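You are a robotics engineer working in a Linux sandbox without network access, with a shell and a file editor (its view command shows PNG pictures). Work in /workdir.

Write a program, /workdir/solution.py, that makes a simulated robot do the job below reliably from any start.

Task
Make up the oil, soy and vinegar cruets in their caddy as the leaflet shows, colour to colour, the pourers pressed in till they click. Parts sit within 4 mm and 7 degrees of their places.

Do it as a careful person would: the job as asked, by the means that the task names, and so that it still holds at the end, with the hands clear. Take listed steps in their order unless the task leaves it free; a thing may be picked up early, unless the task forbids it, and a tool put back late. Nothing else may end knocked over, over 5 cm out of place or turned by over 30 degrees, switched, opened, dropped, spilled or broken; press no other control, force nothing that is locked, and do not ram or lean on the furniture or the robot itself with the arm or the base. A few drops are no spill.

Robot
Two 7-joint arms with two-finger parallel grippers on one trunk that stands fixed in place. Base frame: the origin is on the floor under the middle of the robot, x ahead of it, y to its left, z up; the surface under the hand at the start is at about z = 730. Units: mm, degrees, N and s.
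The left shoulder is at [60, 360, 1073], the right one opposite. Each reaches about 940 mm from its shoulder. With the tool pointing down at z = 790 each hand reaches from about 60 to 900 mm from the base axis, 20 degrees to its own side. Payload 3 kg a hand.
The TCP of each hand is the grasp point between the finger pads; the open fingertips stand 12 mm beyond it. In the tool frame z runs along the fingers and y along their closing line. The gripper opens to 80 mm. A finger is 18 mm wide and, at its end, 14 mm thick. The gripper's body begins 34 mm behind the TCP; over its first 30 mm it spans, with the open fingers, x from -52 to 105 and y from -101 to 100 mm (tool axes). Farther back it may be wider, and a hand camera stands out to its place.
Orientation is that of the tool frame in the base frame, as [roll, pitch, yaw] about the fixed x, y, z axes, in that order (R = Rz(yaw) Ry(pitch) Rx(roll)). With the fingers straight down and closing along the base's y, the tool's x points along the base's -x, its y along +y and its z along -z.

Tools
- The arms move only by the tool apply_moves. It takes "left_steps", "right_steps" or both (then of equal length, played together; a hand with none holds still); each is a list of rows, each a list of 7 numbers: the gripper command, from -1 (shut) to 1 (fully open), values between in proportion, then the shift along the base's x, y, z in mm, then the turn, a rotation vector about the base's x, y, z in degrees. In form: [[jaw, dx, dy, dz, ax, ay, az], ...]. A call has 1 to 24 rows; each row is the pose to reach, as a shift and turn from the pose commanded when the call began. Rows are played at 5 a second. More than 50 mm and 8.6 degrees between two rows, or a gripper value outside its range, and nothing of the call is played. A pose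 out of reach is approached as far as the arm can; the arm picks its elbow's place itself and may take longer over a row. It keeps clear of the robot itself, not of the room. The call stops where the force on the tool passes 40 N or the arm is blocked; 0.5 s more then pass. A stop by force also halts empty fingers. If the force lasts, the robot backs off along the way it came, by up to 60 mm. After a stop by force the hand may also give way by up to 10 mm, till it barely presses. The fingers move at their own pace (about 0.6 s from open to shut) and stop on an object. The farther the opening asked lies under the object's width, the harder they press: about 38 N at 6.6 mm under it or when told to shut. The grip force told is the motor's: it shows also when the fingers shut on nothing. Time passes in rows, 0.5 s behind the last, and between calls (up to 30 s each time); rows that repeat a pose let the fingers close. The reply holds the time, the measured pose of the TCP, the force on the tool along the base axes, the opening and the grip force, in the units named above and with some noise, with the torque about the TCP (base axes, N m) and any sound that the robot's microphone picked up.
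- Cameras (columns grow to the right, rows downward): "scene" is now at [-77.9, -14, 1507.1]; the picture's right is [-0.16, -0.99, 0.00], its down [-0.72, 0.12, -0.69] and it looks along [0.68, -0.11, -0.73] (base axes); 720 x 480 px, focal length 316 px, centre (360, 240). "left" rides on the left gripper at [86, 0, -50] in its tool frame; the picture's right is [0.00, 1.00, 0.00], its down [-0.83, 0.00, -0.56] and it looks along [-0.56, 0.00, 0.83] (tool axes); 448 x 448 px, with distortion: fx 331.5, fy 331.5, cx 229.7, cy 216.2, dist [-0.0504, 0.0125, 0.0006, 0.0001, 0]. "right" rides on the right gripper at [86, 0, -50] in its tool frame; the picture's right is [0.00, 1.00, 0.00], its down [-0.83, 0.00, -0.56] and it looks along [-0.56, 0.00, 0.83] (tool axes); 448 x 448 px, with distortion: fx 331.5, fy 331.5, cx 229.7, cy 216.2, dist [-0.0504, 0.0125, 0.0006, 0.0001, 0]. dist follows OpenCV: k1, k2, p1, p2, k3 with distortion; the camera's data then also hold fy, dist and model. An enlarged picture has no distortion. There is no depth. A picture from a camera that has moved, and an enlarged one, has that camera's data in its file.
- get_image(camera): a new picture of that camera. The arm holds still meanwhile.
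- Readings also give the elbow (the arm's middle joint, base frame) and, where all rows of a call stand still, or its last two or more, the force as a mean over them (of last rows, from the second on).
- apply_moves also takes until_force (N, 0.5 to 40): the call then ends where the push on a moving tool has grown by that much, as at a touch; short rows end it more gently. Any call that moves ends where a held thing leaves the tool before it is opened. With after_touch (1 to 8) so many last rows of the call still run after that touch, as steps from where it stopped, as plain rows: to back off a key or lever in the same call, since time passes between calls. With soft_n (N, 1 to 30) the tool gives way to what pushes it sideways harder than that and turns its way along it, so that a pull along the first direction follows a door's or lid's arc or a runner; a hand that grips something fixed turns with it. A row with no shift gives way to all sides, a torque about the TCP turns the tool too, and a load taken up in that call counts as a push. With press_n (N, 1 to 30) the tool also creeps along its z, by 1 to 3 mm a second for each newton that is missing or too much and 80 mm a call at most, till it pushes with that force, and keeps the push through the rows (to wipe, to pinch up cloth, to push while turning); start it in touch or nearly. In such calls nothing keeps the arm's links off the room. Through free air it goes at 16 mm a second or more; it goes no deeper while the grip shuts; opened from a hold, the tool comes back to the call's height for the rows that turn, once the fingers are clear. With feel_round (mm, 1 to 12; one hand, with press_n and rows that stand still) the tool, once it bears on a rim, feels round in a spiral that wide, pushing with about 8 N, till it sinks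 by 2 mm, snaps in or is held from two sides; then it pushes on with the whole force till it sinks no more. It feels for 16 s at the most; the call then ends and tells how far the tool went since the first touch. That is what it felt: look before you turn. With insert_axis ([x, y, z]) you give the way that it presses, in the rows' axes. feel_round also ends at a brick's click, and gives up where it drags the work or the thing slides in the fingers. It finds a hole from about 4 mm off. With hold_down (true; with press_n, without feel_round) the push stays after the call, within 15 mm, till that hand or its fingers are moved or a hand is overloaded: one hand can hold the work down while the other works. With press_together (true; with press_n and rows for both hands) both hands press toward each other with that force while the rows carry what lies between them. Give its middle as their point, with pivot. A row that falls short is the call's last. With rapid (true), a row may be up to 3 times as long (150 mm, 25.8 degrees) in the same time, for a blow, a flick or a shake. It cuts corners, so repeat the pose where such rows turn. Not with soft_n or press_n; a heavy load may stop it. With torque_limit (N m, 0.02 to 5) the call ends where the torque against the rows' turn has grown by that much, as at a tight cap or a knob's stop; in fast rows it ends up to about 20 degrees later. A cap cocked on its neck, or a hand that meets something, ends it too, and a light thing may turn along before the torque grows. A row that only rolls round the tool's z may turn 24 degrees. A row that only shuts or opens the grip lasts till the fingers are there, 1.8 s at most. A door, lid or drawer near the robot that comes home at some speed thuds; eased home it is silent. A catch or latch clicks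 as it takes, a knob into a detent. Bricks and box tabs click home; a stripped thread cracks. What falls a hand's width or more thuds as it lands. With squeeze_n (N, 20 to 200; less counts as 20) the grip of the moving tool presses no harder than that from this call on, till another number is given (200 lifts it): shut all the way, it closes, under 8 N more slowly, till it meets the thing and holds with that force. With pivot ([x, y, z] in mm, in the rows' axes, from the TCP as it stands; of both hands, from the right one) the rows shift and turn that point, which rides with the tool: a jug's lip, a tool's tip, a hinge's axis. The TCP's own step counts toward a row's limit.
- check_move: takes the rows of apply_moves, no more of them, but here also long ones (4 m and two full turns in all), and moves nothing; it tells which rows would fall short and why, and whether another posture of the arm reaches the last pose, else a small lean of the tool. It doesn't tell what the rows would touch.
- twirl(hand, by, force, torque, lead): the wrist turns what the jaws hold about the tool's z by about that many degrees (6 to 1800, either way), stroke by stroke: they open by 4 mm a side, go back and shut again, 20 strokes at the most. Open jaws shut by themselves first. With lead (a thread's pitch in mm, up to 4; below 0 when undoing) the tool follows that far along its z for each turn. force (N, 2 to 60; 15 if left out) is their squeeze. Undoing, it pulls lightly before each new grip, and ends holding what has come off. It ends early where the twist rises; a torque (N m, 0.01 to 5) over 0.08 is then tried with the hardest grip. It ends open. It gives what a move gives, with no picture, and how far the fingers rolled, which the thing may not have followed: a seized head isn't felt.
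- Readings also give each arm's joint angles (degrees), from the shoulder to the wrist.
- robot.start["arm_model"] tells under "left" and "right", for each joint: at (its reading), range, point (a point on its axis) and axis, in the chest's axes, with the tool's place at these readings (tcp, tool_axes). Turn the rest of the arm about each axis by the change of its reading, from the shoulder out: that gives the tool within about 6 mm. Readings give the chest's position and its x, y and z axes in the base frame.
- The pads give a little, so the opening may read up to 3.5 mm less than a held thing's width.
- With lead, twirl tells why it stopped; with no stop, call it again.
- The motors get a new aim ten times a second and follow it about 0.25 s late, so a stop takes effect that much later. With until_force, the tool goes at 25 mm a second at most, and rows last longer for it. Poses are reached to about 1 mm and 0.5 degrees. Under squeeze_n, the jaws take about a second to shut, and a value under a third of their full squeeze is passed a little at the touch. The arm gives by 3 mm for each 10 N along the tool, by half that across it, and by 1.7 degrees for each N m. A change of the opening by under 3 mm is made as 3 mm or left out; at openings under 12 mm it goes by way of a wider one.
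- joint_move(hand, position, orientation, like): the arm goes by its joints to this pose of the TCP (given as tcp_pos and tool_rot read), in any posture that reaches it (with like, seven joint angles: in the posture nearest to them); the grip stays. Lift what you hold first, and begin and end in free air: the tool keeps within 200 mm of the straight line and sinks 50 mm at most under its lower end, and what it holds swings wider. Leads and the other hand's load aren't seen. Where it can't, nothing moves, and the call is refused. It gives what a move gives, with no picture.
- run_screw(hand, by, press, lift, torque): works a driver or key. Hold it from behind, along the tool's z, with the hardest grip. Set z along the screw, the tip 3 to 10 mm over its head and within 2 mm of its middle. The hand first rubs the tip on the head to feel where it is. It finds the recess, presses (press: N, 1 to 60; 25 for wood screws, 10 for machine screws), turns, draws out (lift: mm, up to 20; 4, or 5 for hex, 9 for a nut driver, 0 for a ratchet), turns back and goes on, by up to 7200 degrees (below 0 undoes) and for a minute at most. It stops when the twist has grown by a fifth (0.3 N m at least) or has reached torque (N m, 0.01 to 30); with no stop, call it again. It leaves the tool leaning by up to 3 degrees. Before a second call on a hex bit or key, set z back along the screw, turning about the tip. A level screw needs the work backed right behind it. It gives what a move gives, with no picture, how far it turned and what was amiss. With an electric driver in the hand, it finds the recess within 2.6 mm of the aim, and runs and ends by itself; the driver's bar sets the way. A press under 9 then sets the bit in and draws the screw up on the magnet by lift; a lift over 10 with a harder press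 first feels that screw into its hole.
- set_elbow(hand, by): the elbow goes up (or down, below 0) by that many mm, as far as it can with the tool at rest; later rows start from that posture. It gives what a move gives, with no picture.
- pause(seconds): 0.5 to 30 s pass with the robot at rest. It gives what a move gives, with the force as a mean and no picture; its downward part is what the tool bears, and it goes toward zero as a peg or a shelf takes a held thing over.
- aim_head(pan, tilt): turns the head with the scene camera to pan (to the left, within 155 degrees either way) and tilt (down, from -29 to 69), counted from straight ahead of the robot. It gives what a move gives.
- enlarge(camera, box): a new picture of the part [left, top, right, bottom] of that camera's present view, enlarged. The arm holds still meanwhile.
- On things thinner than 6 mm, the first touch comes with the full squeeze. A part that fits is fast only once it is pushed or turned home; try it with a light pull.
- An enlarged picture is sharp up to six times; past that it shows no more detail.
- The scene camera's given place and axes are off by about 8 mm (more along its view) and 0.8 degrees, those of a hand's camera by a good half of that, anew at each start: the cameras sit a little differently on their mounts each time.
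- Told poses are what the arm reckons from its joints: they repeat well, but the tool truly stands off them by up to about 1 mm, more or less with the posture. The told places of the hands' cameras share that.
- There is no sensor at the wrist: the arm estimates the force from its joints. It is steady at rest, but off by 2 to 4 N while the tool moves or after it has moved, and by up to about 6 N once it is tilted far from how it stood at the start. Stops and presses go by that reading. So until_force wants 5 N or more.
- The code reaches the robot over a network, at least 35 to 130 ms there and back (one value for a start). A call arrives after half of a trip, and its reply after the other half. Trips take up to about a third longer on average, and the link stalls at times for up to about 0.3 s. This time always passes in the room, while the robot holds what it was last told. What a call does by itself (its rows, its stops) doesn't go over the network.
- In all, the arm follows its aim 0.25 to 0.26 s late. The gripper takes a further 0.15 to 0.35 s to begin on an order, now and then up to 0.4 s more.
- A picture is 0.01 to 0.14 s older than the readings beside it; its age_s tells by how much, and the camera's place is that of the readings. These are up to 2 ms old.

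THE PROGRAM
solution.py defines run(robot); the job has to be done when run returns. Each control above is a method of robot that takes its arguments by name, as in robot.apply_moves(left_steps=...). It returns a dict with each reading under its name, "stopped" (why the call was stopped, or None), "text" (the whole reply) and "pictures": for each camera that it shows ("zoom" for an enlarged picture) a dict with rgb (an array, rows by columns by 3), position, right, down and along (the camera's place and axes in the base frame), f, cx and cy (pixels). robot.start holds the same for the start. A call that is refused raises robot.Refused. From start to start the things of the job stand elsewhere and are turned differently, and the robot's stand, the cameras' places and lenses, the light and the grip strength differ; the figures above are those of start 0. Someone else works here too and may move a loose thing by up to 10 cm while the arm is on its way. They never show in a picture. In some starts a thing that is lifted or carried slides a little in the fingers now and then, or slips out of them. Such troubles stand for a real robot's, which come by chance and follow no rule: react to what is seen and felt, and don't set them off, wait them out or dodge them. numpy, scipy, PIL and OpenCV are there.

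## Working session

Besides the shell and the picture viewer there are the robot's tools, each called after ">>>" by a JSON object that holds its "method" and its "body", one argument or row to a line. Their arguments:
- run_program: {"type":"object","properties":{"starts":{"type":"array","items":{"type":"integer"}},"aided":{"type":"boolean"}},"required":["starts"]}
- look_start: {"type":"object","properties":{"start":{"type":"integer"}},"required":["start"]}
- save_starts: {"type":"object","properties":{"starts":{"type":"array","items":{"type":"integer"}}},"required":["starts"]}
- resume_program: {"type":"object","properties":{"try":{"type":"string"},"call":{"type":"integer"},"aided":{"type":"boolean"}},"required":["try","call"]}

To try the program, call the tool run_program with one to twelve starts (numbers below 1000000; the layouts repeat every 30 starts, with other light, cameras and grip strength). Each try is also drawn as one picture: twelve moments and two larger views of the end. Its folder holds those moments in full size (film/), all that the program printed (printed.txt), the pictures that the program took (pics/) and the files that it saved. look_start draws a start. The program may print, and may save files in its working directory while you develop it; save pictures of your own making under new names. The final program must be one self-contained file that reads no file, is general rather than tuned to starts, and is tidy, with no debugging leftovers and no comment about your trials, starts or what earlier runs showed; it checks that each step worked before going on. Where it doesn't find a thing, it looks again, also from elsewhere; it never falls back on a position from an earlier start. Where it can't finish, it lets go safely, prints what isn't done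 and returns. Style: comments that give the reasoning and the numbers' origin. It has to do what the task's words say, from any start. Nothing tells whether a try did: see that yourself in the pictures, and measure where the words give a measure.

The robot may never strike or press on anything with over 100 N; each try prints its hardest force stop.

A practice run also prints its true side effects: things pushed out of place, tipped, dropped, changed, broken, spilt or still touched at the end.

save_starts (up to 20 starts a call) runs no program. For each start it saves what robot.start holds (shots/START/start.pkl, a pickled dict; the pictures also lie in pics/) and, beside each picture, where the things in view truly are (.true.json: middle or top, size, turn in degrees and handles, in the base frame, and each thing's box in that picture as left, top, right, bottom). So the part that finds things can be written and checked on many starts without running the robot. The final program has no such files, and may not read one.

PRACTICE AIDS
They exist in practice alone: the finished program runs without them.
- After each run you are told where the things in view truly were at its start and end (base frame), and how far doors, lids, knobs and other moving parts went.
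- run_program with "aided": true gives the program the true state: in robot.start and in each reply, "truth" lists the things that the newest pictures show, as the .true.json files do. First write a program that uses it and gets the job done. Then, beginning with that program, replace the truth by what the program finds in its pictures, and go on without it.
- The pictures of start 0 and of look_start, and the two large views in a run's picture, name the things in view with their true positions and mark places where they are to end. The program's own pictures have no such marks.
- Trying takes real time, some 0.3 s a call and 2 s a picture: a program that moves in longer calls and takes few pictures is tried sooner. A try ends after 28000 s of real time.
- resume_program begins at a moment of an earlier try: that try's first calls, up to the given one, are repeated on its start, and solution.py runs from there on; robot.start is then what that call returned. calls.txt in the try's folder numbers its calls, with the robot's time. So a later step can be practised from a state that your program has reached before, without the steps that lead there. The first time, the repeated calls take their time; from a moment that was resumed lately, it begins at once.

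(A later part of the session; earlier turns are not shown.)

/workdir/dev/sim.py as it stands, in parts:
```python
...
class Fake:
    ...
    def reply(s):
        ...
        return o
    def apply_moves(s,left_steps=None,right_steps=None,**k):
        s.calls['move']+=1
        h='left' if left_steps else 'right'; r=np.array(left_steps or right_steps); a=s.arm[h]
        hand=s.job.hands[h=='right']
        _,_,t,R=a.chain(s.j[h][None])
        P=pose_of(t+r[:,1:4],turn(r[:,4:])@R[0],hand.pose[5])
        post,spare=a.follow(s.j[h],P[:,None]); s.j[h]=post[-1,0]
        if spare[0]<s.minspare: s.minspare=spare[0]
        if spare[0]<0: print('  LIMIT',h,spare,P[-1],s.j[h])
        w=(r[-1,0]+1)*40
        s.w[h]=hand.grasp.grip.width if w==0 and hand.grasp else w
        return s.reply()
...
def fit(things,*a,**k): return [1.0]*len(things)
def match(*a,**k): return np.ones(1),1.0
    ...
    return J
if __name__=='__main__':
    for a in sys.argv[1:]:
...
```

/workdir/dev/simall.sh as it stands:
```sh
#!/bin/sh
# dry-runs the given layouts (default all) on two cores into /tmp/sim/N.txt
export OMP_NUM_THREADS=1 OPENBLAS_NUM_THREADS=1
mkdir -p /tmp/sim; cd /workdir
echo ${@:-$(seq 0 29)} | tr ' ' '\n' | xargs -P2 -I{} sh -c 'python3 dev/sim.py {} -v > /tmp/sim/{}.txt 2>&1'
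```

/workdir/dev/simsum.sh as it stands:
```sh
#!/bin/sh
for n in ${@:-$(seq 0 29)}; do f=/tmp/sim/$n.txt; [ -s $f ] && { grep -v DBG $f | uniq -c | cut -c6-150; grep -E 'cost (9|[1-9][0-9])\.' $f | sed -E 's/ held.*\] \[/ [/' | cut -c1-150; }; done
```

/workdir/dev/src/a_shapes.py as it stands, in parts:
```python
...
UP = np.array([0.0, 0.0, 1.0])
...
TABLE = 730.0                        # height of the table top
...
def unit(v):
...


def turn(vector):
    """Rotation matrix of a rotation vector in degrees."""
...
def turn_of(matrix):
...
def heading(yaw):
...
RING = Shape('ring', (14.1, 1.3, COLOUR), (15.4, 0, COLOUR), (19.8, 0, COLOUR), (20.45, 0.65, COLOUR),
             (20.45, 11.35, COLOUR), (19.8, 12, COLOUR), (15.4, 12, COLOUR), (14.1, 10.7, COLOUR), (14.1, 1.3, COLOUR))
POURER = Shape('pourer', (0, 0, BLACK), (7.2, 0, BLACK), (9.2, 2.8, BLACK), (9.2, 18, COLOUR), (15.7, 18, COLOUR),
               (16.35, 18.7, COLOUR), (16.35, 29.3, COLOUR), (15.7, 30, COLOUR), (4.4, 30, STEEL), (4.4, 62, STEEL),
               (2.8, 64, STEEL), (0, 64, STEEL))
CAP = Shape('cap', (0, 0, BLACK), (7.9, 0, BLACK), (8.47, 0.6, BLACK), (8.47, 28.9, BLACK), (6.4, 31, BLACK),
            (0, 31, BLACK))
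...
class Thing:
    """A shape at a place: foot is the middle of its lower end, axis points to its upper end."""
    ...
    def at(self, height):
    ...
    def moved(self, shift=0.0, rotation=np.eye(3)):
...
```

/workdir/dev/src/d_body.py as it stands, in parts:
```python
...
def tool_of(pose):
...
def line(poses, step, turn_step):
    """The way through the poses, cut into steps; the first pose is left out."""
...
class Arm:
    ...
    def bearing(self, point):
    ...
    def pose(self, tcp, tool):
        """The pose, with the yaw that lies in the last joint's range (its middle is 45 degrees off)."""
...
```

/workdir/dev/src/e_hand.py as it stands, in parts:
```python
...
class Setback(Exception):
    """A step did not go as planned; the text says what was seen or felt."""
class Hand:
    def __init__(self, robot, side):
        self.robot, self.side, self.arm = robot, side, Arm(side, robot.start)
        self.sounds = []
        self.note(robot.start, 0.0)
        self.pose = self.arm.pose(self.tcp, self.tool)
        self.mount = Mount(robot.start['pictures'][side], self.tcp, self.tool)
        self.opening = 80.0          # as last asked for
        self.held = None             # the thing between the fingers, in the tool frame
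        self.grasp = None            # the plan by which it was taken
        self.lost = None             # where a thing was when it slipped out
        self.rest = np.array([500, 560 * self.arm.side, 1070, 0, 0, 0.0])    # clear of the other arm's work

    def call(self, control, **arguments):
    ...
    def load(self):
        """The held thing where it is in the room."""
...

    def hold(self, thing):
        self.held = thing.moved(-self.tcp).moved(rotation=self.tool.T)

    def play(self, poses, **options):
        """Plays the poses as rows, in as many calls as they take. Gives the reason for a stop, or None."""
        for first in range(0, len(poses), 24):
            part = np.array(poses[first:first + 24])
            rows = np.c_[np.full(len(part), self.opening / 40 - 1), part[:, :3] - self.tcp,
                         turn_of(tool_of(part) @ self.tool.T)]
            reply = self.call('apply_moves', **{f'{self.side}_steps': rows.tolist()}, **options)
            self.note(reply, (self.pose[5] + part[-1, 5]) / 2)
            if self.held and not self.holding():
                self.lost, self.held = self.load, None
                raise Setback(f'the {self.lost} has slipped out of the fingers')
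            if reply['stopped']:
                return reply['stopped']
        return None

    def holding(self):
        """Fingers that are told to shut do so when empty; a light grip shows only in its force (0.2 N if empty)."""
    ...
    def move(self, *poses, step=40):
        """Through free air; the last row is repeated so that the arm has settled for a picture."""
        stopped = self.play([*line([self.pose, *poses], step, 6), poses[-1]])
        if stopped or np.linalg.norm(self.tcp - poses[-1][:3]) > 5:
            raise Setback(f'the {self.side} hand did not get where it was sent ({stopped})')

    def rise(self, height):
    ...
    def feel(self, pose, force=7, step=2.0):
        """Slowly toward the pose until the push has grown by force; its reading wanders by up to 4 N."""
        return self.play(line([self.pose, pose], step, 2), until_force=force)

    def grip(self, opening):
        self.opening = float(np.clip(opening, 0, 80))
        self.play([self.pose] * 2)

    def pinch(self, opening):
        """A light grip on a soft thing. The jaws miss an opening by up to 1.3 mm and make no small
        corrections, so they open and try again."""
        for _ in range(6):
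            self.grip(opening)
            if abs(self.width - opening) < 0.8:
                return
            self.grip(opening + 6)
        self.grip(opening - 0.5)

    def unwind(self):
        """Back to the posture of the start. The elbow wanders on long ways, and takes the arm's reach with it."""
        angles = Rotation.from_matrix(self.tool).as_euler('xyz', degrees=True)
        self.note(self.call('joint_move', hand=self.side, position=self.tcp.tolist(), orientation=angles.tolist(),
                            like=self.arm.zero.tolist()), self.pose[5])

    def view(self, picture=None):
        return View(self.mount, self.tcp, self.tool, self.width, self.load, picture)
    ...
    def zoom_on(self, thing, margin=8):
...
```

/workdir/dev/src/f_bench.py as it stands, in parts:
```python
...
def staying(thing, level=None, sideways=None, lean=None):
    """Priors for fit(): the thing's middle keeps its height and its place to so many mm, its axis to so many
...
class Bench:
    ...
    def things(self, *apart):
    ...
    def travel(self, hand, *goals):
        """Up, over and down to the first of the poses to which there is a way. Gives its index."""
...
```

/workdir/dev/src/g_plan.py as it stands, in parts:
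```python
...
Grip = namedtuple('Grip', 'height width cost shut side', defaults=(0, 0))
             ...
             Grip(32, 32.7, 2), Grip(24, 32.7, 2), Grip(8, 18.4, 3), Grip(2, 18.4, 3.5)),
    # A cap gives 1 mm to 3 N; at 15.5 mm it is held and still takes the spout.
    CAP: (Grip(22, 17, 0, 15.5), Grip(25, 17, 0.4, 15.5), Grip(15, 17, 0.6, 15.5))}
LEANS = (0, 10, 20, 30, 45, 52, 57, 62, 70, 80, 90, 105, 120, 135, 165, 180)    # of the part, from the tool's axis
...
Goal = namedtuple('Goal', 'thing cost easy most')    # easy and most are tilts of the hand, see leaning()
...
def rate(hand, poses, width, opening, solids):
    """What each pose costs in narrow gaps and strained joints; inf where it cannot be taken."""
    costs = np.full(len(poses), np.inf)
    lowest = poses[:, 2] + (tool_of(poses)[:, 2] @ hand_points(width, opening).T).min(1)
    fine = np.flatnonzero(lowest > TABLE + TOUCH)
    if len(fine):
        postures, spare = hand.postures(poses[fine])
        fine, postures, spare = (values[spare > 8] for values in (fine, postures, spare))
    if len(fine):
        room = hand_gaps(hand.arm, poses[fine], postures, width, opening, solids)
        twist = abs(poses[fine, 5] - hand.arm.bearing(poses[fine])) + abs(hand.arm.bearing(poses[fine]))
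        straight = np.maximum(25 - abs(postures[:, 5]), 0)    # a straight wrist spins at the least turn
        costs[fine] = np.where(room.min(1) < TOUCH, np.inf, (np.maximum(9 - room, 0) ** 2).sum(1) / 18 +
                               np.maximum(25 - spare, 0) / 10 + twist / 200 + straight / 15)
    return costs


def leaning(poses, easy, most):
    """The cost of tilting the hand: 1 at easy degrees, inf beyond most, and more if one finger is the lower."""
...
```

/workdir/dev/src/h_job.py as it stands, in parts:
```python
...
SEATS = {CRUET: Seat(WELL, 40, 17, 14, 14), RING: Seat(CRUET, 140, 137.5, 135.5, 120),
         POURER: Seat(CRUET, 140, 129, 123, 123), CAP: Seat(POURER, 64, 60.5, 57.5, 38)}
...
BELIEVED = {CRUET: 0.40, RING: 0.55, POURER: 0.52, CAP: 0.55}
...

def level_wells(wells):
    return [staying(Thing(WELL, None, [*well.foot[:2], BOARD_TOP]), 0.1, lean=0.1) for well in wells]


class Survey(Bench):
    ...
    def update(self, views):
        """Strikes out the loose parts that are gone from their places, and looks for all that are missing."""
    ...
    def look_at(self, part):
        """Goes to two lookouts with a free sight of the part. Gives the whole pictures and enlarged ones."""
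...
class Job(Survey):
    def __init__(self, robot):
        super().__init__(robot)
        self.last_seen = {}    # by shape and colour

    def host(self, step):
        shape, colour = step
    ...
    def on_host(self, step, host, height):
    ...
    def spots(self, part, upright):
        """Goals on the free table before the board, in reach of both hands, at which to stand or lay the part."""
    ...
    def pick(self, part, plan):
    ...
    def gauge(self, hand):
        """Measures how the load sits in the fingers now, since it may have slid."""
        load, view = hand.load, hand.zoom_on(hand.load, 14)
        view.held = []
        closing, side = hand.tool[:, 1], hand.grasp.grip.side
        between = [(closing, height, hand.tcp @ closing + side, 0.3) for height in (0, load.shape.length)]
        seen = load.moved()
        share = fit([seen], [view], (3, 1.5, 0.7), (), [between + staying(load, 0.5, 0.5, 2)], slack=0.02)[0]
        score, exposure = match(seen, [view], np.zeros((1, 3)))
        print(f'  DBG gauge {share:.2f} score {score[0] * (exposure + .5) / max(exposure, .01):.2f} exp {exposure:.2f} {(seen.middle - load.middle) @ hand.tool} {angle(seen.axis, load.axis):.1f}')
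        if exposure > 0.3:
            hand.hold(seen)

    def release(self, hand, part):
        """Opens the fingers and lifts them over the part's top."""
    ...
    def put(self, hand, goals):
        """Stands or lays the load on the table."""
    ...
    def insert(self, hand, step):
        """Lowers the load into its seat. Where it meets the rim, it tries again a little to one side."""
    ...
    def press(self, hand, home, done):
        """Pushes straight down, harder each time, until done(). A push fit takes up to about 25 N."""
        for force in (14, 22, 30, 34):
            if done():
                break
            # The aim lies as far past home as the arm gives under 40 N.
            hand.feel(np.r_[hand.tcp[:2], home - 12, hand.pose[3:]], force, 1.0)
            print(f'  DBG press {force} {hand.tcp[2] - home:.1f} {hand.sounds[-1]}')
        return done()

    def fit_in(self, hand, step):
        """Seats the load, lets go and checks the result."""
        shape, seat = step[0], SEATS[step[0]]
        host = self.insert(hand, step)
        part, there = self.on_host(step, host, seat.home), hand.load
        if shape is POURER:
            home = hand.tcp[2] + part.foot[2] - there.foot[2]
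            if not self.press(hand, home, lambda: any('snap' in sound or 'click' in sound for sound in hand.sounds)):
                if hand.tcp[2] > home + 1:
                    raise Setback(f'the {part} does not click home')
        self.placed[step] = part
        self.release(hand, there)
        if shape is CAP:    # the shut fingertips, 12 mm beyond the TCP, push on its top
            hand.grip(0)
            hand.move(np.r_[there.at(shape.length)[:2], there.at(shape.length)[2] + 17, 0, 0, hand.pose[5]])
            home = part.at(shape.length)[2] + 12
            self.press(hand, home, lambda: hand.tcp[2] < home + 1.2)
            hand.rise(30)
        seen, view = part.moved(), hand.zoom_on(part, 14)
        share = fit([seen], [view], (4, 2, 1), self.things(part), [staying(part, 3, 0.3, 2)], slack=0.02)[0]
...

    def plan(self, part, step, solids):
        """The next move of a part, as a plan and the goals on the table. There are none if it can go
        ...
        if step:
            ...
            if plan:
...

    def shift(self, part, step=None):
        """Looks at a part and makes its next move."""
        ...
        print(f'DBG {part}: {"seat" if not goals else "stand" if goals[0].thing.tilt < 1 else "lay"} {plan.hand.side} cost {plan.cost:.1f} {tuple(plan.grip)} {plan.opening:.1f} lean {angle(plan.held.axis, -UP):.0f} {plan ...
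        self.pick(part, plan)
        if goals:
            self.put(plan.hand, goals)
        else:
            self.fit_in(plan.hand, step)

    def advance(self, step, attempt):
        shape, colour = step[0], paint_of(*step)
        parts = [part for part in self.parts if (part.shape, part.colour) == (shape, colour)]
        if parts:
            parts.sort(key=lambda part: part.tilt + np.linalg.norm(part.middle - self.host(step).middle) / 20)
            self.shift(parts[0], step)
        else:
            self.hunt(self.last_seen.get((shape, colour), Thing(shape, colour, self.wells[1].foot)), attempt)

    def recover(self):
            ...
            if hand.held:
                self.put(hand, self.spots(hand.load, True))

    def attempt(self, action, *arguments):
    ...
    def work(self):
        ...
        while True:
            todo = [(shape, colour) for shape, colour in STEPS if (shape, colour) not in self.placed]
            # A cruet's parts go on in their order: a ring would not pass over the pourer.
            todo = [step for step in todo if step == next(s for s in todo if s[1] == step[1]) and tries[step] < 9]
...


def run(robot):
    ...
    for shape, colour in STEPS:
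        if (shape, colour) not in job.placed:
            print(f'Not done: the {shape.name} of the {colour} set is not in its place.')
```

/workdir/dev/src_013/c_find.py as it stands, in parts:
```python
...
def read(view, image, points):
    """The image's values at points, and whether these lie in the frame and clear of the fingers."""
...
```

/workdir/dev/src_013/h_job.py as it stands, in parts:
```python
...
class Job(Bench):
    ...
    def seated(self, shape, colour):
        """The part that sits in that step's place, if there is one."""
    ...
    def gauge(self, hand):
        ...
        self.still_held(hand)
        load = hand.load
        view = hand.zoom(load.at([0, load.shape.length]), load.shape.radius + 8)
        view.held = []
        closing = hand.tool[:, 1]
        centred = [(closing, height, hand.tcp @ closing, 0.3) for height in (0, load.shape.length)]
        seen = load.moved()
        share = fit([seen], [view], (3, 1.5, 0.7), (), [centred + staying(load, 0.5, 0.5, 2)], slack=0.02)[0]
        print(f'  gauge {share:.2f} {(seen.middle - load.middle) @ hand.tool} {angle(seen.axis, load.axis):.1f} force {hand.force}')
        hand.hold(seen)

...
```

View /workdir/runs/021_start0/film.png

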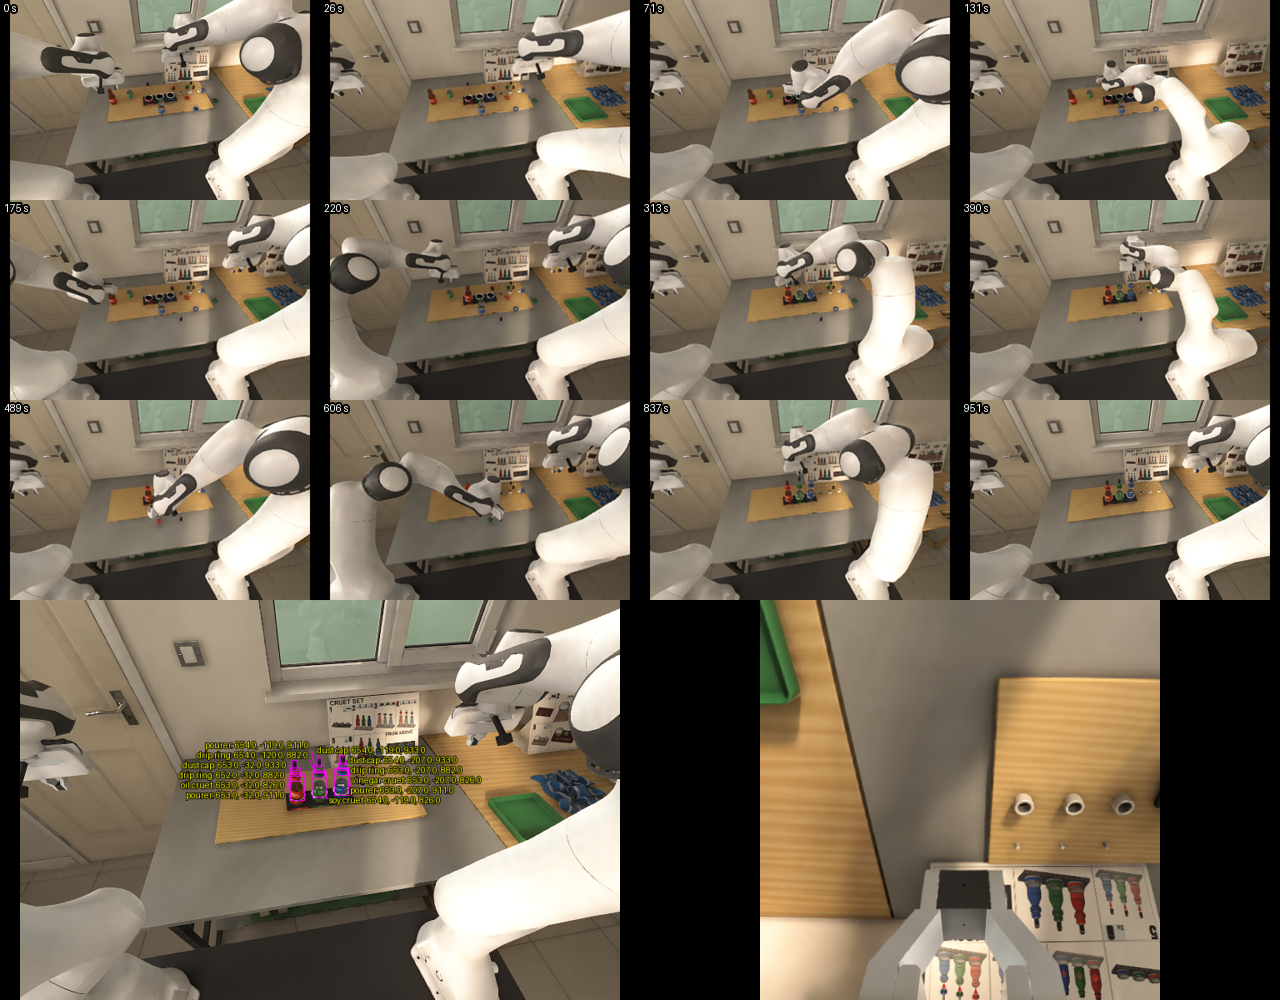

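```bash
cd /workdir && cat > dev/calls.py <<'EOF'
# python3 dev/calls.py RUNDIR first last : compact list of the calls
import pickle,sys,glob,numpy as np
np.set_printoptions(precision=1,suppress=True,linewidth=200)
log=pickle.load(open(glob.glob(f'/workdir/runs/{sys.argv[1]}*')[0]+'/spy.pkl','rb'))
def row(i):
    name,kw,o=log[i]
    if name!='apply_moves': return f'{i} {name} {kw.get("camera","")}'
    h='left' if 'left_steps' in kw else 'right'; r=np.array(kw[h+'_steps'])
    return f"{i} {h[0]} n{len(r)} j{(r[-1,0]+1)*40:.1f} d{r[-1,1:4]} uf{kw.get('until_force','')} -> {np.array(o[h+'_tcp_pos'])} w{o[h+'_width']} g{o[h+'_grip_force']} F{np.array(o[h+'_wrist_force'])} {(o['stopped'] or '')[:30]} {o.get('heard') or ''}"
if __name__=='__main__':
    for i in range(int(sys.argv[2]),min(int(sys.argv[3])+1,len(log))): print(row(i))
EOF
python3 - <<'EOF'
import sys; sys.argv=['x','021']
exec(open('/workdir/dev/calls.py').read().replace("__name__=='__main__'","False"))
sn=[i for i,(n,k,o) in enumerate(log) if o.get('heard')=='snap']; print(sn)
for i in range(sn[-1]-2,sn[-1]+6): print(row(i))
print(log[sn[-1]][2]['text'][:900]); print(log[sn[-1]+2][2]['text'][:300])
for i in range(sn[-1],len(log)):
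    if log[i][0]=='apply_moves' and 'j15.5' in row(i): print(row(i))
for i in range(len(log)-9,len(log)): print(row(i))
EOF
```

```text
[285, 334, 382]
380 r n16 j0.0 d[  0.4  -0.4 -23.1] uf7 -> [ 652.6 -206.8  925.3] w9.0 g37.7 F[0.6 0.6 3.2]  
381 r n14 j0.0 d[  0.   0. -13.] uf14 -> [ 653.  -206.9  925.3] w9.0 g38.1 F[-0.2  0.   2.7] stopped in row 10 (right hand) 
382 r n14 j0.0 d[  0.   0. -13.] uf22 -> [ 653.6 -206.4  924.1] w9.0 g38.0 F[-1.9 -0.8 22.1]  snap
383 r n2 j24.8 d[0. 0. 0.] uf -> [ 653.5 -206.5  924.2] w25.0 g0.1 F[ 1.   0.1 -1.5]  
384 r n7 j24.8 d[ 0.   0.  54.7] uf -> [ 651.8 -207.4  966.1] w25.0 g0.1 F[-0.7  0.6 -0.9]  
385 r n6 j24.8 d[ 0.  0. 45.] uf -> [ 652.  -207.4 1011.5] w25.0 g0.2 F[ 1.1  0.1 -1.7]  
386 r n11 j24.8 d[-244.6  -42.4 -141.9] uf -> [ 407.6 -249.4  869.7] w25.0 g0.0 F[-0.5  1.4 -1.1]  
387 get_image right
t: 718.6
left_tcp_pos: [499.3, 560.2, 1070.3]
left_tool_rot: [180.0, -0.2, -179.9]
left_wrist_force: [0.0, 0.9, -0.4]
left_wrist_torque: [-0.25, -0.04, 0.01]
left_width: 25.0
left_grip_force: 0.1
left_joint angles: [-46.8, -11.5, 21.4, 130.8, 4.6, 60.2, -28.0]
left_elbow: [90.2, 348.0, 1398.0]
right_tcp_pos: [653.6, -206.4, 924.1]
right_tool_rot: [-179.8, -0.7, -164.8]
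right_wrist_force: [-1.9, -0.8, 22.1]
right_wrist_torque: [-0.04, 0.1, 0.12]
right_width: 9.0
right_grip_force: 38.0
right_joint angles: [26.0, 22.0, -12.1, 111.9, 5.9, 47.4, -4.6]
right_elbow: [241.1, -291.1, 1336.0]
right joints allow a turn about the tool's z of: [150.0, -240.0]
chest position: [-0.5, -0.1, 1073.0]
chest axes: [[1.0, 0.0, 0.0006], [0.0, 1.0, -0.0001], [-0.0006, 0.0001, 1.0]]
head pan, tilt: [-9.2, 46.6]
heard: snap
t: 722.8
left_tcp_pos: [499.9, 560.0, 1070.1]
left_tool_rot: [180.0, -0.2, -179.9]
left_wrist_force: [0.1, 0.4, -0.1]
left_wrist_torque: [-0.11, 0.0, 0.06]
left_width: 25.0
left_grip_force: 0.0
left_joint angles: [-46.8, -11.5, 21.4, 130.8, 4.6, 60.2, -28.0]
left_elbow: [90.2, 348.0, 1398.0]
right_t
400 l n2 j15.5 d[0. 0. 0.] uf -> [ 433.6 -236.7  753.7] w16.0 g2.5 F[-0.6  0.5 -1.4]  
401 l n4 j15.5 d[ 0.  0. 25.] uf -> [ 433.4 -237.   778.6] w16.0 g2.6 F[-0.1  1.  -0.6]  
402 l n2 j15.5 d[ 0.   0.  15.4] uf -> [ 433.1 -236.8  794.1] w16.0 g3.2 F[-0.7  0.8 -1.1]  
403 l n23 j15.5 d[218.2 205.7 200.6] uf -> [651.7 -31.4 994.8] w16.0 g2.4 F[ 1.2  0.9 -0.4]  
406 l n2 j15.5 d[ -0.8   0.6 -24. ] uf -> [650.4 -30.9 970.2] w16.0 g2.7 F[ 0.5  0.6 -1.6]  
407 l n7 j15.5 d[ 0.5  0.1 -9.9] uf7 -> [650.6 -30.4 962. ] w16.5 g4.7 F[-1.2  0.2  2.9]  
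429 r n2 j15.5 d[0. 0. 0.] uf -> [ 735.9 -432.1  765.8] w16.0 g1.5 F[-0.2  0.9 -1.2]  
430 r n4 j15.5 d[ 0.  0. 25.] uf -> [ 735.8 -431.7  790.3] w15.5 g0.1 F[ 0.9  0.1 -0.4]  
431 r n6 j15.5 d[ 0.  0. 45.] uf -> [ 735.6 -431.2  835.9] w15.5 g0.0 F[-0.6  1.4 -1.5]  
432 r n5 j15.5 d[32.8  3.8 45.7] uf -> [ 768.2 -427.8  881.4] w15.5 g0.0 F[ 0.1  0.8 -1.9]  
435 r n16 j15.5 d[25.6 28.4  0.2] uf -> [ 794.1 -399.6  881.6] w15.5 g0.0 F[ 0.6  1.  -1.5]  
443 r n2 j15.5 d[0. 0. 0.] uf -> [ 799.  -428.5  767.1] w16.0 g2.3 F[-0.4  1.  -1.1]  
444 r n4 j15.5 d[ 0.  0. 25.] uf -> [ 798.6 -428.1  792.1] w16.0 g2.3 F[-1.   1.2 -1.6]  
445 r n2 j15.5 d[ 0.   0.  35.9] uf -> [ 798.8 -429.2  828.1] w16.0 g1.6 F[-0.1  2.  -0.8]  
446 r n22 j15.5 d[-147.7  310.9  168. ] uf -> [ 650.8 -117.6  995.9] w16.0 g2.2 F[-0.6 -0.3 -1.7]  
449 r n2 j15.5 d[  1.2  -1.4 -23.9] uf -> [ 651.7 -119.2  971.8] w16.0 g1.5 F[-0.4 -0.5 -0.5]  
450 r n7 j15.5 d[  0.3   0.2 -10.3] uf7 -> [ 652.7 -119.1  963.3] w16.5 g4.2 F[0.4 0.7 3.9]  
472 r n2 j15.5 d[0. 0. 0.] uf -> [ 735.  -431.   766.3] w16.0 g1.6 F[ 0.2  1.  -1.3]  
473 r n4 j15.5 d[ 0.  0. 25.] uf -> [ 734.6 -431.7  791. ] w15.5 g0.0 F[ 1.3  0.9 -1.4]  
474 r n6 j15.5 d[ 0.  0. 45.] uf -> [ 734.5 -431.2  836.4] w15.5 g0.1 F[ 0.3  0.2 -1.3]  
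475 r n14 j15.5 d[-37.6  37.9 194. ] uf -> [ 696.9 -393.2 1030.3] w15.5 g0.1 F[-0.7  1.  -0.7]  
477 r n16 j15.5 d[-14.5 -51.8   0.1] uf -> [ 682.4 -445.6 1030.5] w15.5 g0.2 F[0.7 0.6 0.2]  
479 r n16 j15.5 d[ 37.5 -37.8  -0.1] uf -> [ 720.5 -483.7 1029.9] w15.5 g0.0 F[ 0.5  1.1 -0.2]  
481 r n18 j15.5 d[57.5 20.7  0.5] uf -> [ 777.3 -462.3 1030.2] w15.5 g0.1 F[ 0.6  0.9 -0.8]  
483 r n24 j15.5 d[ -59.3   28.5 -122.1] uf -> [ 718.1 -434.4  908.3] w15.5 g0.1 F[ 1.2  1.3 -0.3]  
484 r n7 j15.5 d[-13.    6.8 -26.7] uf -> [ 705.6 -427.2  882.2] w15.5 g0.2 F[-0.4  1.5 -1.8]  
487 r n16 j15.5 d[25.1 27.3 -0.6] uf -> [ 730.4 -399.9  881.6] w15.5 g0.0 F[-0.5  0.9 -0.6]  
495 r n2 j15.5 d[0. 0. 0.] uf -> [ 735.3 -431.1  766.6] w16.0 g2.2 F[ 0.7 -0.1 -0.4]  
496 r n4 j15.5 d[ 0.  0. 25.] uf -> [ 734.9 -430.9  791.7] w16.0 g2.2 F[ 0.3  0.8 -1.3]  
497 r n2 j15.5 d[ 0.   0.  36.3] uf -> [ 735.4 -431.   827.8] w16.0 g2.1 F[-0.3  0.5 -0.4]  
498 r n18 j15.5 d[-84.4 224.7 167.7] uf -> [ 650.5 -206.6  995.2] w16.0 g1.8 F[-0.6  0.4 -2. ]  
501 r n2 j15.5 d[  0.8  -0.3 -23.7] uf -> [ 651.5 -206.5  971.4] w16.0 g2.1 F[-0.5  0.9 -1.3]  
502 r n7 j15.5 d[ -0.2  -0.4 -10.4] uf7 -> [ 652.1 -206.6  963.3] w16.5 g3.9 F[1.3 1.6 2.4]  
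505 r n6 j33.0 d[ 0.   0.  43.9] uf -> [ 651.2 -206.8 1005. ] w33.5 g0.2 F[ 0.3  1.3 -1.1]  
506 r n2 j0.0 d[0. 0. 0.] uf -> [ 651.2 -206.8 1005. ] w0.0 g25.8 F[ 0.3  1.3 -1.1]  
507 r n2 j0.0 d[  1.1   0.6 -18.1] uf -> [ 652.8 -206.4  987.1] w0.0 g26.8 F[ 1.2  0.8 -1.6]  
508 r n24 j0.0 d[  0.    0.  -23.5] uf14 -> [ 652.9 -206.5  971.4] w0.0 g25.8 F[ 0.   0.6 -0.3] stopped in row 24 (right hand) 
509 r n24 j0.0 d[  0.    0.  -23.5] uf22 -> [ 653.5 -206.2  960.3] w0.0 g25.6 F[-1.9 -0.4 20.8]  
510 r n4 j0.0 d[ 0.  0. 30.] uf -> [ 651.9 -206.4  978.5] w0.0 g26.2 F[ 0.2  0.1 -2. ]  
511 r n6 j0.0 d[ 0.  0. 45.] uf -> [ 651.7 -206.6 1023.4] w0.0 g26.1 F[-0.7  0.5 -1.8]  
512 r n13 j0.0 d[-151.7 -353.4   46.6] uf -> [ 500.3 -559.6 1069.4] w0.0 g26.0 F[ 0.7  1.8 -1.7]  
513 joint_move 
```

```bash
cd /workdir && python3 - <<'EOF'
import sys; sys.argv=['x','021']
exec(open('/workdir/dev/calls.py').read().replace("__name__=='__main__'","False"))
np.set_printoptions(precision=2)
for h in('left','right'):
    last=np.array(log[0][2][h+'_tcp_pos']); E=[]
    for i,(n,k,o) in enumerate(log):
        if h+'_tcp_pos' not in o: continue
        p=np.array(o[h+'_tcp_pos'])
        if h+'_steps' in k:
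            e=p-last-np.array(k[h+'_steps'])[-1,1:4]
            E.append((e,o['stopped'] or 'until_force' in k or abs(e).max()>3, np.linalg.norm(np.array(k[h+'_steps'])[-1,1:4])))
        last=p
    pairs=np.array([(a[0],b[0]) for a,b in zip(E,E[1:]) if not a[1] and not b[1] and a[2]>1 and b[2]>1])
    print(h,len(pairs),'sd',pairs[:,0].std(0),'mean',pairs[:,0].mean(0),'corr',[round(np.corrcoef(pairs[:,0,k],pairs[:,1,k])[0,1],2) for k in range(3)])
    print(' still',np.array([a[0] for a in E if a[2]<.01]).std(0))
for i in list(range(283,288))+list(range(332,337)): print(row(i))
EOF
```

```text
left 52 sd [0.37 0.37 0.4 ] mean [ 0.03 -0.01 -0.08] corr [np.float64(-0.41), np.float64(-0.54), np.float64(-0.36)]
 still [0.42 0.32 0.44]
right 152 sd [0.38 0.37 0.51] mean [-0.05 -0.03 -0.07] corr [np.float64(-0.44), np.float64(-0.42), np.float64(-0.32)]
 still [0.19 0.27 0.51]
283 l n15 j0.0 d[  1.13  -0.22 -21.96] uf7 -> [652.7 -31.8 924.9] w9.0 g38.2 F[-0.2  0.8  2.5]  
284 l n14 j0.0 d[  0.     0.   -13.36] uf14 -> [653.3 -32.5 925.2] w9.0 g37.8 F[0.8 0.2 0.9] stopped in row 10 (left hand): 
285 l n14 j0.0 d[  0.     0.   -13.66] uf22 -> [653.3 -32.4 924.2] w9.0 g38.0 F[1.1 0.2 0.4] stopped in row 14 (left hand): snap
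286 l n2 j24.8 d[0. 0. 0.] uf -> [652.3 -31.4 923.2] w25.0 g0.0 F[-0.2  0.1 -0.6]  
287 l n7 j24.8 d[ 0.    0.   56.24] uf -> [651.9 -31.3 979.7] w25.0 g0.0 F[-0.8  0.  -1.4]  
332 l n2 j0.0 d[ -0.15   0.02 -23.24] uf -> [ 650.1 -118.2  945.6] w9.0 g38.3 F[ 0.5  0.4 -0.3]  
333 l n16 j0.0 d[  1.05  -0.48 -23.04] uf7 -> [ 652.2 -119.2  925.3] w9.0 g38.0 F[-0.7  0.2  4. ]  
334 l n14 j0.0 d[  0.     0.   -13.25] uf14 -> [ 652.3 -119.5  924. ] w9.0 g38.0 F[0.  0.9 0.8] stopped in row 11 (left hand): snap
335 l n2 j24.8 d[0. 0. 0.] uf -> [ 651.2 -119.3  924.2] w25.0 g0.0 F[ 0.7  0.7 -0.5]  
336 l n7 j24.8 d[ 0.    0.   55.03] uf -> [ 651.7 -119.4  979.4] w25.0 g0.1 F[ 0.8 -0.3  0. ]  
```

```bash
cd /workdir && export OMP_NUM_THREADS=1 OPENBLAS_NUM_THREADS=1
python3 - <<'EOF'
def sub(path, old, new):
    s=open(path).read(); assert s.count(old)==1,(path,old,s.count(old)); open(path,'w').write(s.replace(old,new))
f='dev/src/e_hand.py'
sub(f,'''        self.pose = self.arm.pose(self.tcp, self.tool)
''','''        self.pose = self.arm.pose(self.tcp, self.tool)
        self.sent = self.pose        # the pose last commanded, from which the next rows count
''')
sub(f,'''        self.lost = None             # where a thing was when it slipped out
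''','''        self.lost = None             # where a thing was when it slipped out
        self.failures = []           # poses of grasps that led to a setback
''')
sub(f,'''part[:, :3] - self.tcp,
                         turn_of(tool_of(part) @ self.tool.T)]''','''part[:, :3] - self.sent[:3],
                         turn_of(tool_of(part) @ tool_of(self.sent).T)]''')
sub(f,'''            if self.held and not self.holding():''','''            # A stop ends the command where the hand is. Else the hand scatters round the command by 0.3 mm,
            # or is held off it by what it presses on; leaning a little on the reading keeps errors from adding up.
            pressing = 'until_force' in options
            if reply['stopped'] or not pressing and abs(self.pose - part[-1]).max() > 3:
                self.sent = self.pose
            else:
                self.sent = part[-1] + (0 if pressing else 0.3) * (self.pose - part[-1])
            if self.held and not self.holding():''')
sub(f,'''        self.play([self.pose] * 2)
''','''        self.play([self.sent] * 2)
''')
sub(f,'''        """A light grip on a soft thing. The jaws miss an opening by up to 1.3 mm and make no small
        corrections, so they open and try again."""
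        for _ in range(6):
            self.grip(opening)
            if abs(self.width - opening) < 0.8:
                return
            self.grip(opening + 6)
        self.grip(opening - 0.5)
''','''        """A grip of 3 to 7 N on a soft thing. The jaws miss an opening by up to 1.3 mm and make no small
        corrections, so they open and try again."""
        self.grip(opening)
        for _ in range(4):
            if 3 <= self.squeeze <= 7:
                break
            opening += 0.4 * np.sign(self.squeeze - 5)
            self.grip(opening + 7)
            self.grip(opening)
''')
sub(f,'''like=self.arm.zero.tolist()), self.pose[5])
''','''like=self.arm.zero.tolist()), self.pose[5])
        self.sent = self.pose
''')
sub(f,"stopped = self.play([*line([self.pose, *poses], step, 6), poses[-1]])","stopped = self.play([*line([self.sent, *poses], step, 6), poses[-1]])")
sub(f,"return self.play(line([self.pose, pose], step, 2), until_force=force)","return self.play(line([self.sent, pose], step, 2), until_force=force)")
f='dev/src/g_plan.py'
sub(f,'''    # A cap gives 1 mm to 3 N; at 15.5 mm it is held and still takes the spout.
    CAP: (Grip(22, 17, 0, 15.5), Grip(25, 17, 0.4, 15.5), Grip(15, 17, 0.6, 15.5))}''','''    # A cap gives 1 mm to 3 N; asked for 14.4 mm, the fingers hold it and it still takes the spout.
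    CAP: (Grip(22, 17, 0, 14.4), Grip(25, 17, 0.4, 14.4), Grip(15, 17, 0.6, 14.4))}''')
sub(f,'''    return costs


def leaning''','''    for failure in hand.failures:
        costs += 1.5 * (abs(poses - failure).max(1) < 20)
    return costs


def leaning''')
f='dev/src/h_job.py'
sub(f,'''        seen = load.moved()
        share = fit([seen], [view], (3, 1.5, 0.7), (), [between + staying(load, 0.5, 0.5, 2)], slack=0.02)[0]
        score, exposure = match(seen, [view], np.zeros((1, 3)))
''','''        options, sideways = [], np.cross(closing, load.axis)
        for along, aside, degrees in ((0, 0, 0), (-5, 0, 0), (-10, 0, 0), (5, 0, 0), (0, 5, 0), (0, -5, 0),
                                      *product((0, -6), (0,), (10, -10, 22, -22))):
            seen = load.moved(-hand.tcp).moved(hand.tcp + along * load.axis + aside * sideways, turn(degrees * closing))
            share = fit([seen], [view], (3, 1.5, 0.7), (), [between + staying(seen, 1, 1, 3)], slack=0.02)[0]
            slide = np.linalg.norm(seen.at([0, load.shape.length]) - load.at([0, load.shape.length]), axis=1).max()
            options.append((share - 0.01 * min(slide, 10), seen))    # of equally good fits, the least slide
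        share, seen = max(options, key=lambda option: option[0])
        score, exposure = match(seen, [view], np.zeros((1, 3)))
''')
sub(f,'''            # The aim lies as far past home as the arm gives under 40 N.
            hand.feel(np.r_[hand.tcp[:2], home - 12, hand.pose[3:]], force, 1.0)''','''            # The arm gives up to 6 mm to 10 N, so the aim lies far past home.
            hand.feel(np.r_[hand.sent[:2], home - 22, hand.sent[3:]], force, 1.0)''')
s=open(f).read()
a=s.index('    def fit_in(self, hand, step):'); b=s.index('    def plan(self, part, step, solids):')
s=s[:a]+'''    def tamp(self, hand, part, there):
        """Pushes a part from there to its place with the shut fingertips, which are 12 mm beyond the TCP."""
        top, home = there.at(part.shape.length), part.at(part.shape.length)[2] + 12
        hand.grip(0)
        self.travel(hand, *(np.r_[top + 19 * UP, 0, 0, yaw] for yaw in (hand.pose[5], hand.arm.bearing(top))))
        hand.sounds.clear()
        self.press(hand, home, lambda: hand.clicked() or hand.tcp[2] < home + (1.2 if part.shape is CAP else -1))
        hand.rise(30)

    def fit_in(self, hand, step):
        """Seats the load, lets go and checks the result."""
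        shape, seat = step[0], SEATS[step[0]]
        host = self.insert(hand, step)
        part, there = self.on_host(step, host, seat.home), hand.load
        clicked = shape is not POURER or self.press(hand, hand.tcp[2] + part.foot[2] - there.foot[2], hand.clicked)
        self.placed[step] = part
        self.doubtful.add(step)
        self.release(hand, there)
        if shape is CAP or not clicked:
            self.tamp(hand, part, there)
        seen, view = part.moved(), hand.zoom_on(part, 14)
        share = fit([seen], [view], (4, 2, 1), self.things(part), [staying(part, 3, 0.3, 2)], slack=0.02)[0]
        print(f'  DBG after {share:.2f} {seen.middle - part.middle} tilt {seen.tilt:.1f}')
        if share > BELIEVED[shape] - 0.1 and seated(seen, part):
            self.doubtful.remove(step)

    def verify(self, step):
        """Looks at a placed part from two sides. One that stands proud is pushed home;
        one that hangs askew or is gone counts as loose again."""
        shape, seat, part, host = step[0], SEATS[step[0]], self.placed[step], self.host(step)
        wide, close = self.look_at(part)
        guesses = [self.on_host(step, host, height) for height in np.arange(seat.home, seat.rim + 1, 5)]
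        if shape is RING:    # caught on the mouth: some 40 degrees askew, its middle 7 mm to the low side
            for yaw in range(0, 360, 45):
                axis = unit(UP + 0.8 * heading(yaw))
                guesses.append(Thing(RING, part.colour, host.at(139) + 7 * heading(yaw) - 6 * axis, axis))
        others = self.things(part)
        shares = [fit([guess], close, (4, 2, 0.8), others)[0] for guess in guesses]
        seen = guesses[int(np.argmax(shares + 0.05 * np.array([seated(guess, part) for guess in guesses])))]
        print(f'  DBG verify {part} {np.round(shares, 2)} {seen.middle - part.middle} tilt {seen.tilt:.1f}')
        there = max(shares) > BELIEVED[shape] - 0.1
        if there and seated(seen, part):
            self.doubtful.discard(step)
        elif there and shape in (POURER, CAP) and seen.tilt < 10:
            self.tamp(min(self.hands, key=lambda hand: np.linalg.norm(hand.arm.shoulder - part.middle)), part, seen)
        else:
            self.doubtful.discard(step)
            self.last_seen[shape, part.colour] = self.placed.pop(step)
            self.parts += [seen] * bool(there)
            self.update(wide)
            raise Setback(f'the {part} does not sit in its place')

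'''+s[b:]
open(f,'w').write(s)
sub(f,'''def level_wells(wells):''','''def seated(seen, part):
    """Whether a part is seen well within the 4 mm and 7 degrees that the task allows it."""
    return np.linalg.norm(seen.middle - part.middle) < 3 and seen.tilt < 5


def level_wells(wells):''')
sub(f,'''        self.last_seen = {}    # by shape and colour
''','''        self.last_seen = {}       # by shape and colour
        self.doubtful = set()     # steps whose parts were let go, but not yet seen in their places
''')
sub(f,'''        self.pick(part, plan)
        if goals:
            self.put(plan.hand, goals)
        else:
            self.fit_in(plan.hand, step)
''','''        try:
            self.pick(part, plan)
            if goals:
                self.put(plan.hand, goals)
            else:
                self.fit_in(plan.hand, step)
        except Setback:
            plan.hand.failures.append(plan.pose)
            raise
''')
sub(f,'''        if parts:
            parts.sort(key=lambda part: part.tilt + np.linalg.norm(part.middle - self.host(step).middle) / 20)
            self.shift(parts[0], step)
''','''        if step in self.doubtful:
            self.verify(step)
        elif parts:
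            parts.sort(key=lambda part: part.tilt + np.linalg.norm(part.middle - self.host(step).middle) / 20)
            self.shift(parts[attempt // 5 % len(parts)], step)    # the caps are alike: another may be easier
''')
sub(f,"if (shape, colour) not in self.placed]\n","if (shape, colour) not in self.placed.keys() - self.doubtful]\n")
sub(f,"        if (shape, colour) not in job.placed:","        if (shape, colour) not in job.placed.keys() - job.doubtful:")
sub(f,'''                self.put(hand, self.spots(hand.load, True))
''','''                load = hand.load
                standing = self.spots(load, True)
                # Failing a proper way to stand or lay it, it is lowered as it is till it or the fingers touch.
                lowest = min(load.at([0, load.shape.length])[:, 2]) - load.shape.radius * np.sin(np.radians(load.tilt))
                as_it_is = [Goal(load.moved(np.r_[(goal.thing.foot - load.middle)[:2], TABLE + drop - lowest]),
                                 goal.cost + 15 + drop, 60, 90) for goal in standing[:4] for drop in (0, 6, 14)]
                self.put(hand, standing + self.spots(load, False) + as_it_is)
''')
sub('dev/src/e_hand.py','''    def hold(self, thing):''','''    def clicked(self):
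        return any('snap' in sound or 'click' in sound for sound in self.sounds)

    def hold(self, thing):''')
sub('dev/sim.py',"s.w[h]=hand.grasp.grip.width if w==0 and hand.grasp else w","s.w[h]=hand.grasp.grip.width if w==0 and hand.grasp else w; hand.sent=hand.pose")
EOF
sed -n '/def put/,/self.release/p' dev/src/h_job.py; timeout 500 dev/simall.sh 12 14; dev/simsum.sh 12 14; grep -h 'cap' /tmp/sim/12.txt /tmp/sim/14.txt | cut -c1-150
```

```text
    def put(self, hand, goals):
        """Stands or lays the load on the table."""
        goal = self.carry(hand, goals, 20)
        pose = nearest_pose(hand, goal)
        hand.move(shifted(pose, 10 * UP))
        stopped = hand.feel(shifted(pose, -1.2 * UP))
        print('  DBG put', goal.foot, pose, bool(stopped), hand.tcp - pose[:3])
        self.parts.append(goal)
        self.release(hand, goal)
 1 start 12: parts 12 placed 11 moves 24 {'move': 418, 'unwind': 3} spare 9 cpu 155 leaflet False
    DBG black cap: lay left cost 18.4 (15, 17, 0.6, 14.4, 0) 33.0 lean 70 [ 861.82  107.99  746.95    1.05  -19.97 -177.  ]
    DBG black cap: lay right cost 12.8 (22, 17, 0, 14.4, 0) 33.0 lean 90 [381.5  -80.   747.07   0.     0.     0.  ]
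    DBG black cap: lay left cost 12.0 (22, 17, 0, 14.4, 0) 33.0 lean 90 [431.5   80.   747.07   0.     0.     0.  ]
    DBG black cap: lay left cost 11.6 (22, 17, 0, 14.4, 0) 33.0 lean 90 [431.5    0.   747.07  -0.    -0.    -0.  ]
    DBG black cap: lay left cost 11.6 (22, 17, 0, 14.4, 0) 33.0 lean 90 [431.5    0.   747.07  -0.    -0.    -0.  ]
    DBG black cap: lay left cost 11.7 (22, 17, 0, 14.4, 0) 33.0 lean 90 [431.5    0.   747.07  -0.    -0.    -0.  ]
    DBG black cap: lay left cost 11.7 (22, 17, 0, 14.4, 0) 33.0 lean 90 [431.5    0.   747.07  -0.    -0.    -0.  ]
    DBG black cap: lay left cost 12.2 (22, 17, 0, 14.4, 0) 33.0 lean 90 [431.5  -80.   747.07   0.     0.     0.  ]
    DBG black cap: lay left cost 12.2 (22, 17, 0, 14.4, 0) 33.0 lean 90 [431.5  -80.   747.07   0.     0.     0.  ]
    DBG black cap: lay right cost 12.4 (22, 17, 0, 14.4, 0) 33.0 lean 90 [431.5  -80.   747.07   0.     0.     0.  ]
 1 start 14: parts 12 placed 11 moves 24 {'move': 409, 'unwind': 5} spare 6 cpu 148 leaflet False
    DBG black cap: lay right cost 12.9 (15, 17, 0.6, 14.4, 0) 33.0 lean 90 [ 704.   -441.5   747.07   -0.      0.    -90.  ]
    DBG black cap: lay right cost 11.5 (22, 17, 0, 14.4, 0) 33.0 lean 90 [431.5    0.   747.07   0.     0.     0.  ]
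    DBG black cap: lay right cost 11.5 (22, 17, 0, 14.4, 0) 33.0 lean 90 [431.5    0.   747.07   0.     0.     0.  ]
    DBG black cap: lay right cost 11.6 (22, 17, 0, 14.4, 0) 33.0 lean 90 [431.5    0.   747.07   0.     0.     0.  ]
    DBG black cap: lay right cost 11.7 (22, 17, 0, 14.4, 0) 33.0 lean 90 [431.5    0.   747.07   0.     0.     0.  ]
    DBG black cap: lay right cost 11.7 (22, 17, 0, 14.4, 0) 33.0 lean 90 [431.5    0.   747.07   0.     0.     0.  ]
    DBG black cap: lay right cost 11.8 (22, 17, 0, 14.4, 0) 33.0 lean 90 [431.5    0.   747.07   0.     0.     0.  ]
    DBG black cap: lay right cost 12.2 (22, 17, 0, 14.4, 0) 33.0 lean 90 [431.5   80.   747.07   0.     0.     0.  ]
    DBG black cap: lay right cost 12.2 (22, 17, 0, 14.4, 0) 33.0 lean 90 [431.5   80.   747.07   0.     0.     0.  ]
    DBG early black cap [862.   108.   738.47] 17.8 23.0
    DBG black cap: lay left cost 18.4 (15, 17, 0.6, 14.4, 0) 33.0 lean 70 [ 861.82  107.99  746.95    1.05  -19.97 -177.  ]
    DBG early black cap [ 769.  -287.   757.5] 2.0 2.0
    DBG early black cap [ 764.  -323.   757.5] 1.9 1.9
    DBG black cap: seat right cost 0.6 (22, 17, 0, 14.4, 0) 33.0 lean 0 [ 769. -287.  766.    0.   -0.  -60.]
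    DBG black cap: seat right cost 0.2 (22, 17, 0, 14.4, 0) 33.0 lean 0 [ 764. -323.  766.    0.    0.    0.]
    DBG black cap: lay right cost 12.8 (22, 17, 0, 14.4, 0) 33.0 lean 90 [381.5  -80.   747.07   0.     0.     0.  ]
    DBG black cap: lay left cost 12.0 (22, 17, 0, 14.4, 0) 33.0 lean 90 [431.5   80.   747.07   0.     0.     0.  ]
    DBG black cap: lay left cost 11.6 (22, 17, 0, 14.4, 0) 33.0 lean 90 [431.5    0.   747.07  -0.    -0.    -0.  ]
    DBG black cap: lay left cost 11.6 (22, 17, 0, 14.4, 0) 33.0 lean 90 [431.5    0.   747.07  -0.    -0.    -0.  ]
    DBG black cap: lay left cost 11.7 (22, 17, 0, 14.4, 0) 33.0 lean 90 [431.5    0.   747.07  -0.    -0.    -0.  ]
    DBG black cap: lay left cost 11.7 (22, 17, 0, 14.4, 0) 33.0 lean 90 [431.5    0.   747.07  -0.    -0.    -0.  ]
    DBG black cap: lay left cost 12.2 (22, 17, 0, 14.4, 0) 33.0 lean 90 [431.5  -80.   747.07   0.     0.     0.  ]
    DBG black cap: lay left cost 12.2 (22, 17, 0, 14.4, 0) 33.0 lean 90 [431.5  -80.   747.07   0.     0.     0.  ]
    DBG black cap: lay right cost 12.4 (22, 17, 0, 14.4, 0) 33.0 lean 90 [431.5  -80.   747.07   0.     0.     0.  ]
    DBG early black cap [812.  -93.  757.5] 2.2 4.4
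    DBG early black cap [ 704.   -441.    738.47] 13.6 13.6
    DBG early black cap [ 810.  -437.   745.5] 4.7 4.7
    DBG black cap: stand right cost 5.2 (22, 17, 0, 14.4, 0) 33.0 lean 10 [812.09 -93.34 765.97   9.66   2.59 105.  ]
    DBG black cap: seat right cost 0.7 (22, 17, 0, 14.4, 0) 33.0 lean 0 [438. 240. 754.   0.   0.  60.]
    DBG black cap: seat right cost 2.6 (25, 17, 0.4, 14.4, 0) 33.0 lean 0 [ 810. -437.  757.    0.   -0.   -0.]
    DBG black cap: lay right cost 12.9 (15, 17, 0.6, 14.4, 0) 33.0 lean 90 [ 704.   -441.5   747.07   -0.      0.    -90.  ]
    DBG black cap: lay right cost 11.5 (22, 17, 0, 14.4, 0) 33.0 lean 90 [431.5    0.   747.07   0.     0.     0.  ]
    DBG black cap: lay right cost 11.5 (22, 17, 0, 14.4, 0) 33.0 lean 90 [431.5    0.   747.07   0.     0.     0.  ]
    DBG black cap: lay right cost 11.6 (22, 17, 0, 14.4, 0) 33.0 lean 90 [431.5    0.   747.07   0.     0.     0.  ]
    DBG black cap: lay right cost 11.7 (22, 17, 0, 14.4, 0) 33.0 lean 90 [431.5    0.   747.07   0.     0.     0.  ]
    DBG black cap: lay right cost 11.7 (22, 17, 0, 14.4, 0) 33.0 lean 90 [431.5    0.   747.07   0.     0.     0.  ]
    DBG black cap: lay right cost 11.8 (22, 17, 0, 14.4, 0) 33.0 lean 90 [431.5    0.   747.07   0.     0.     0.  ]
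    DBG black cap: lay right cost 12.2 (22, 17, 0, 14.4, 0) 33.0 lean 90 [431.5   80.   747.07   0.     0.     0.  ]
    DBG black cap: lay right cost 12.2 (22, 17, 0, 14.4, 0) 33.0 lean 90 [431.5   80.   747.07   0.     0.     0.  ]
```

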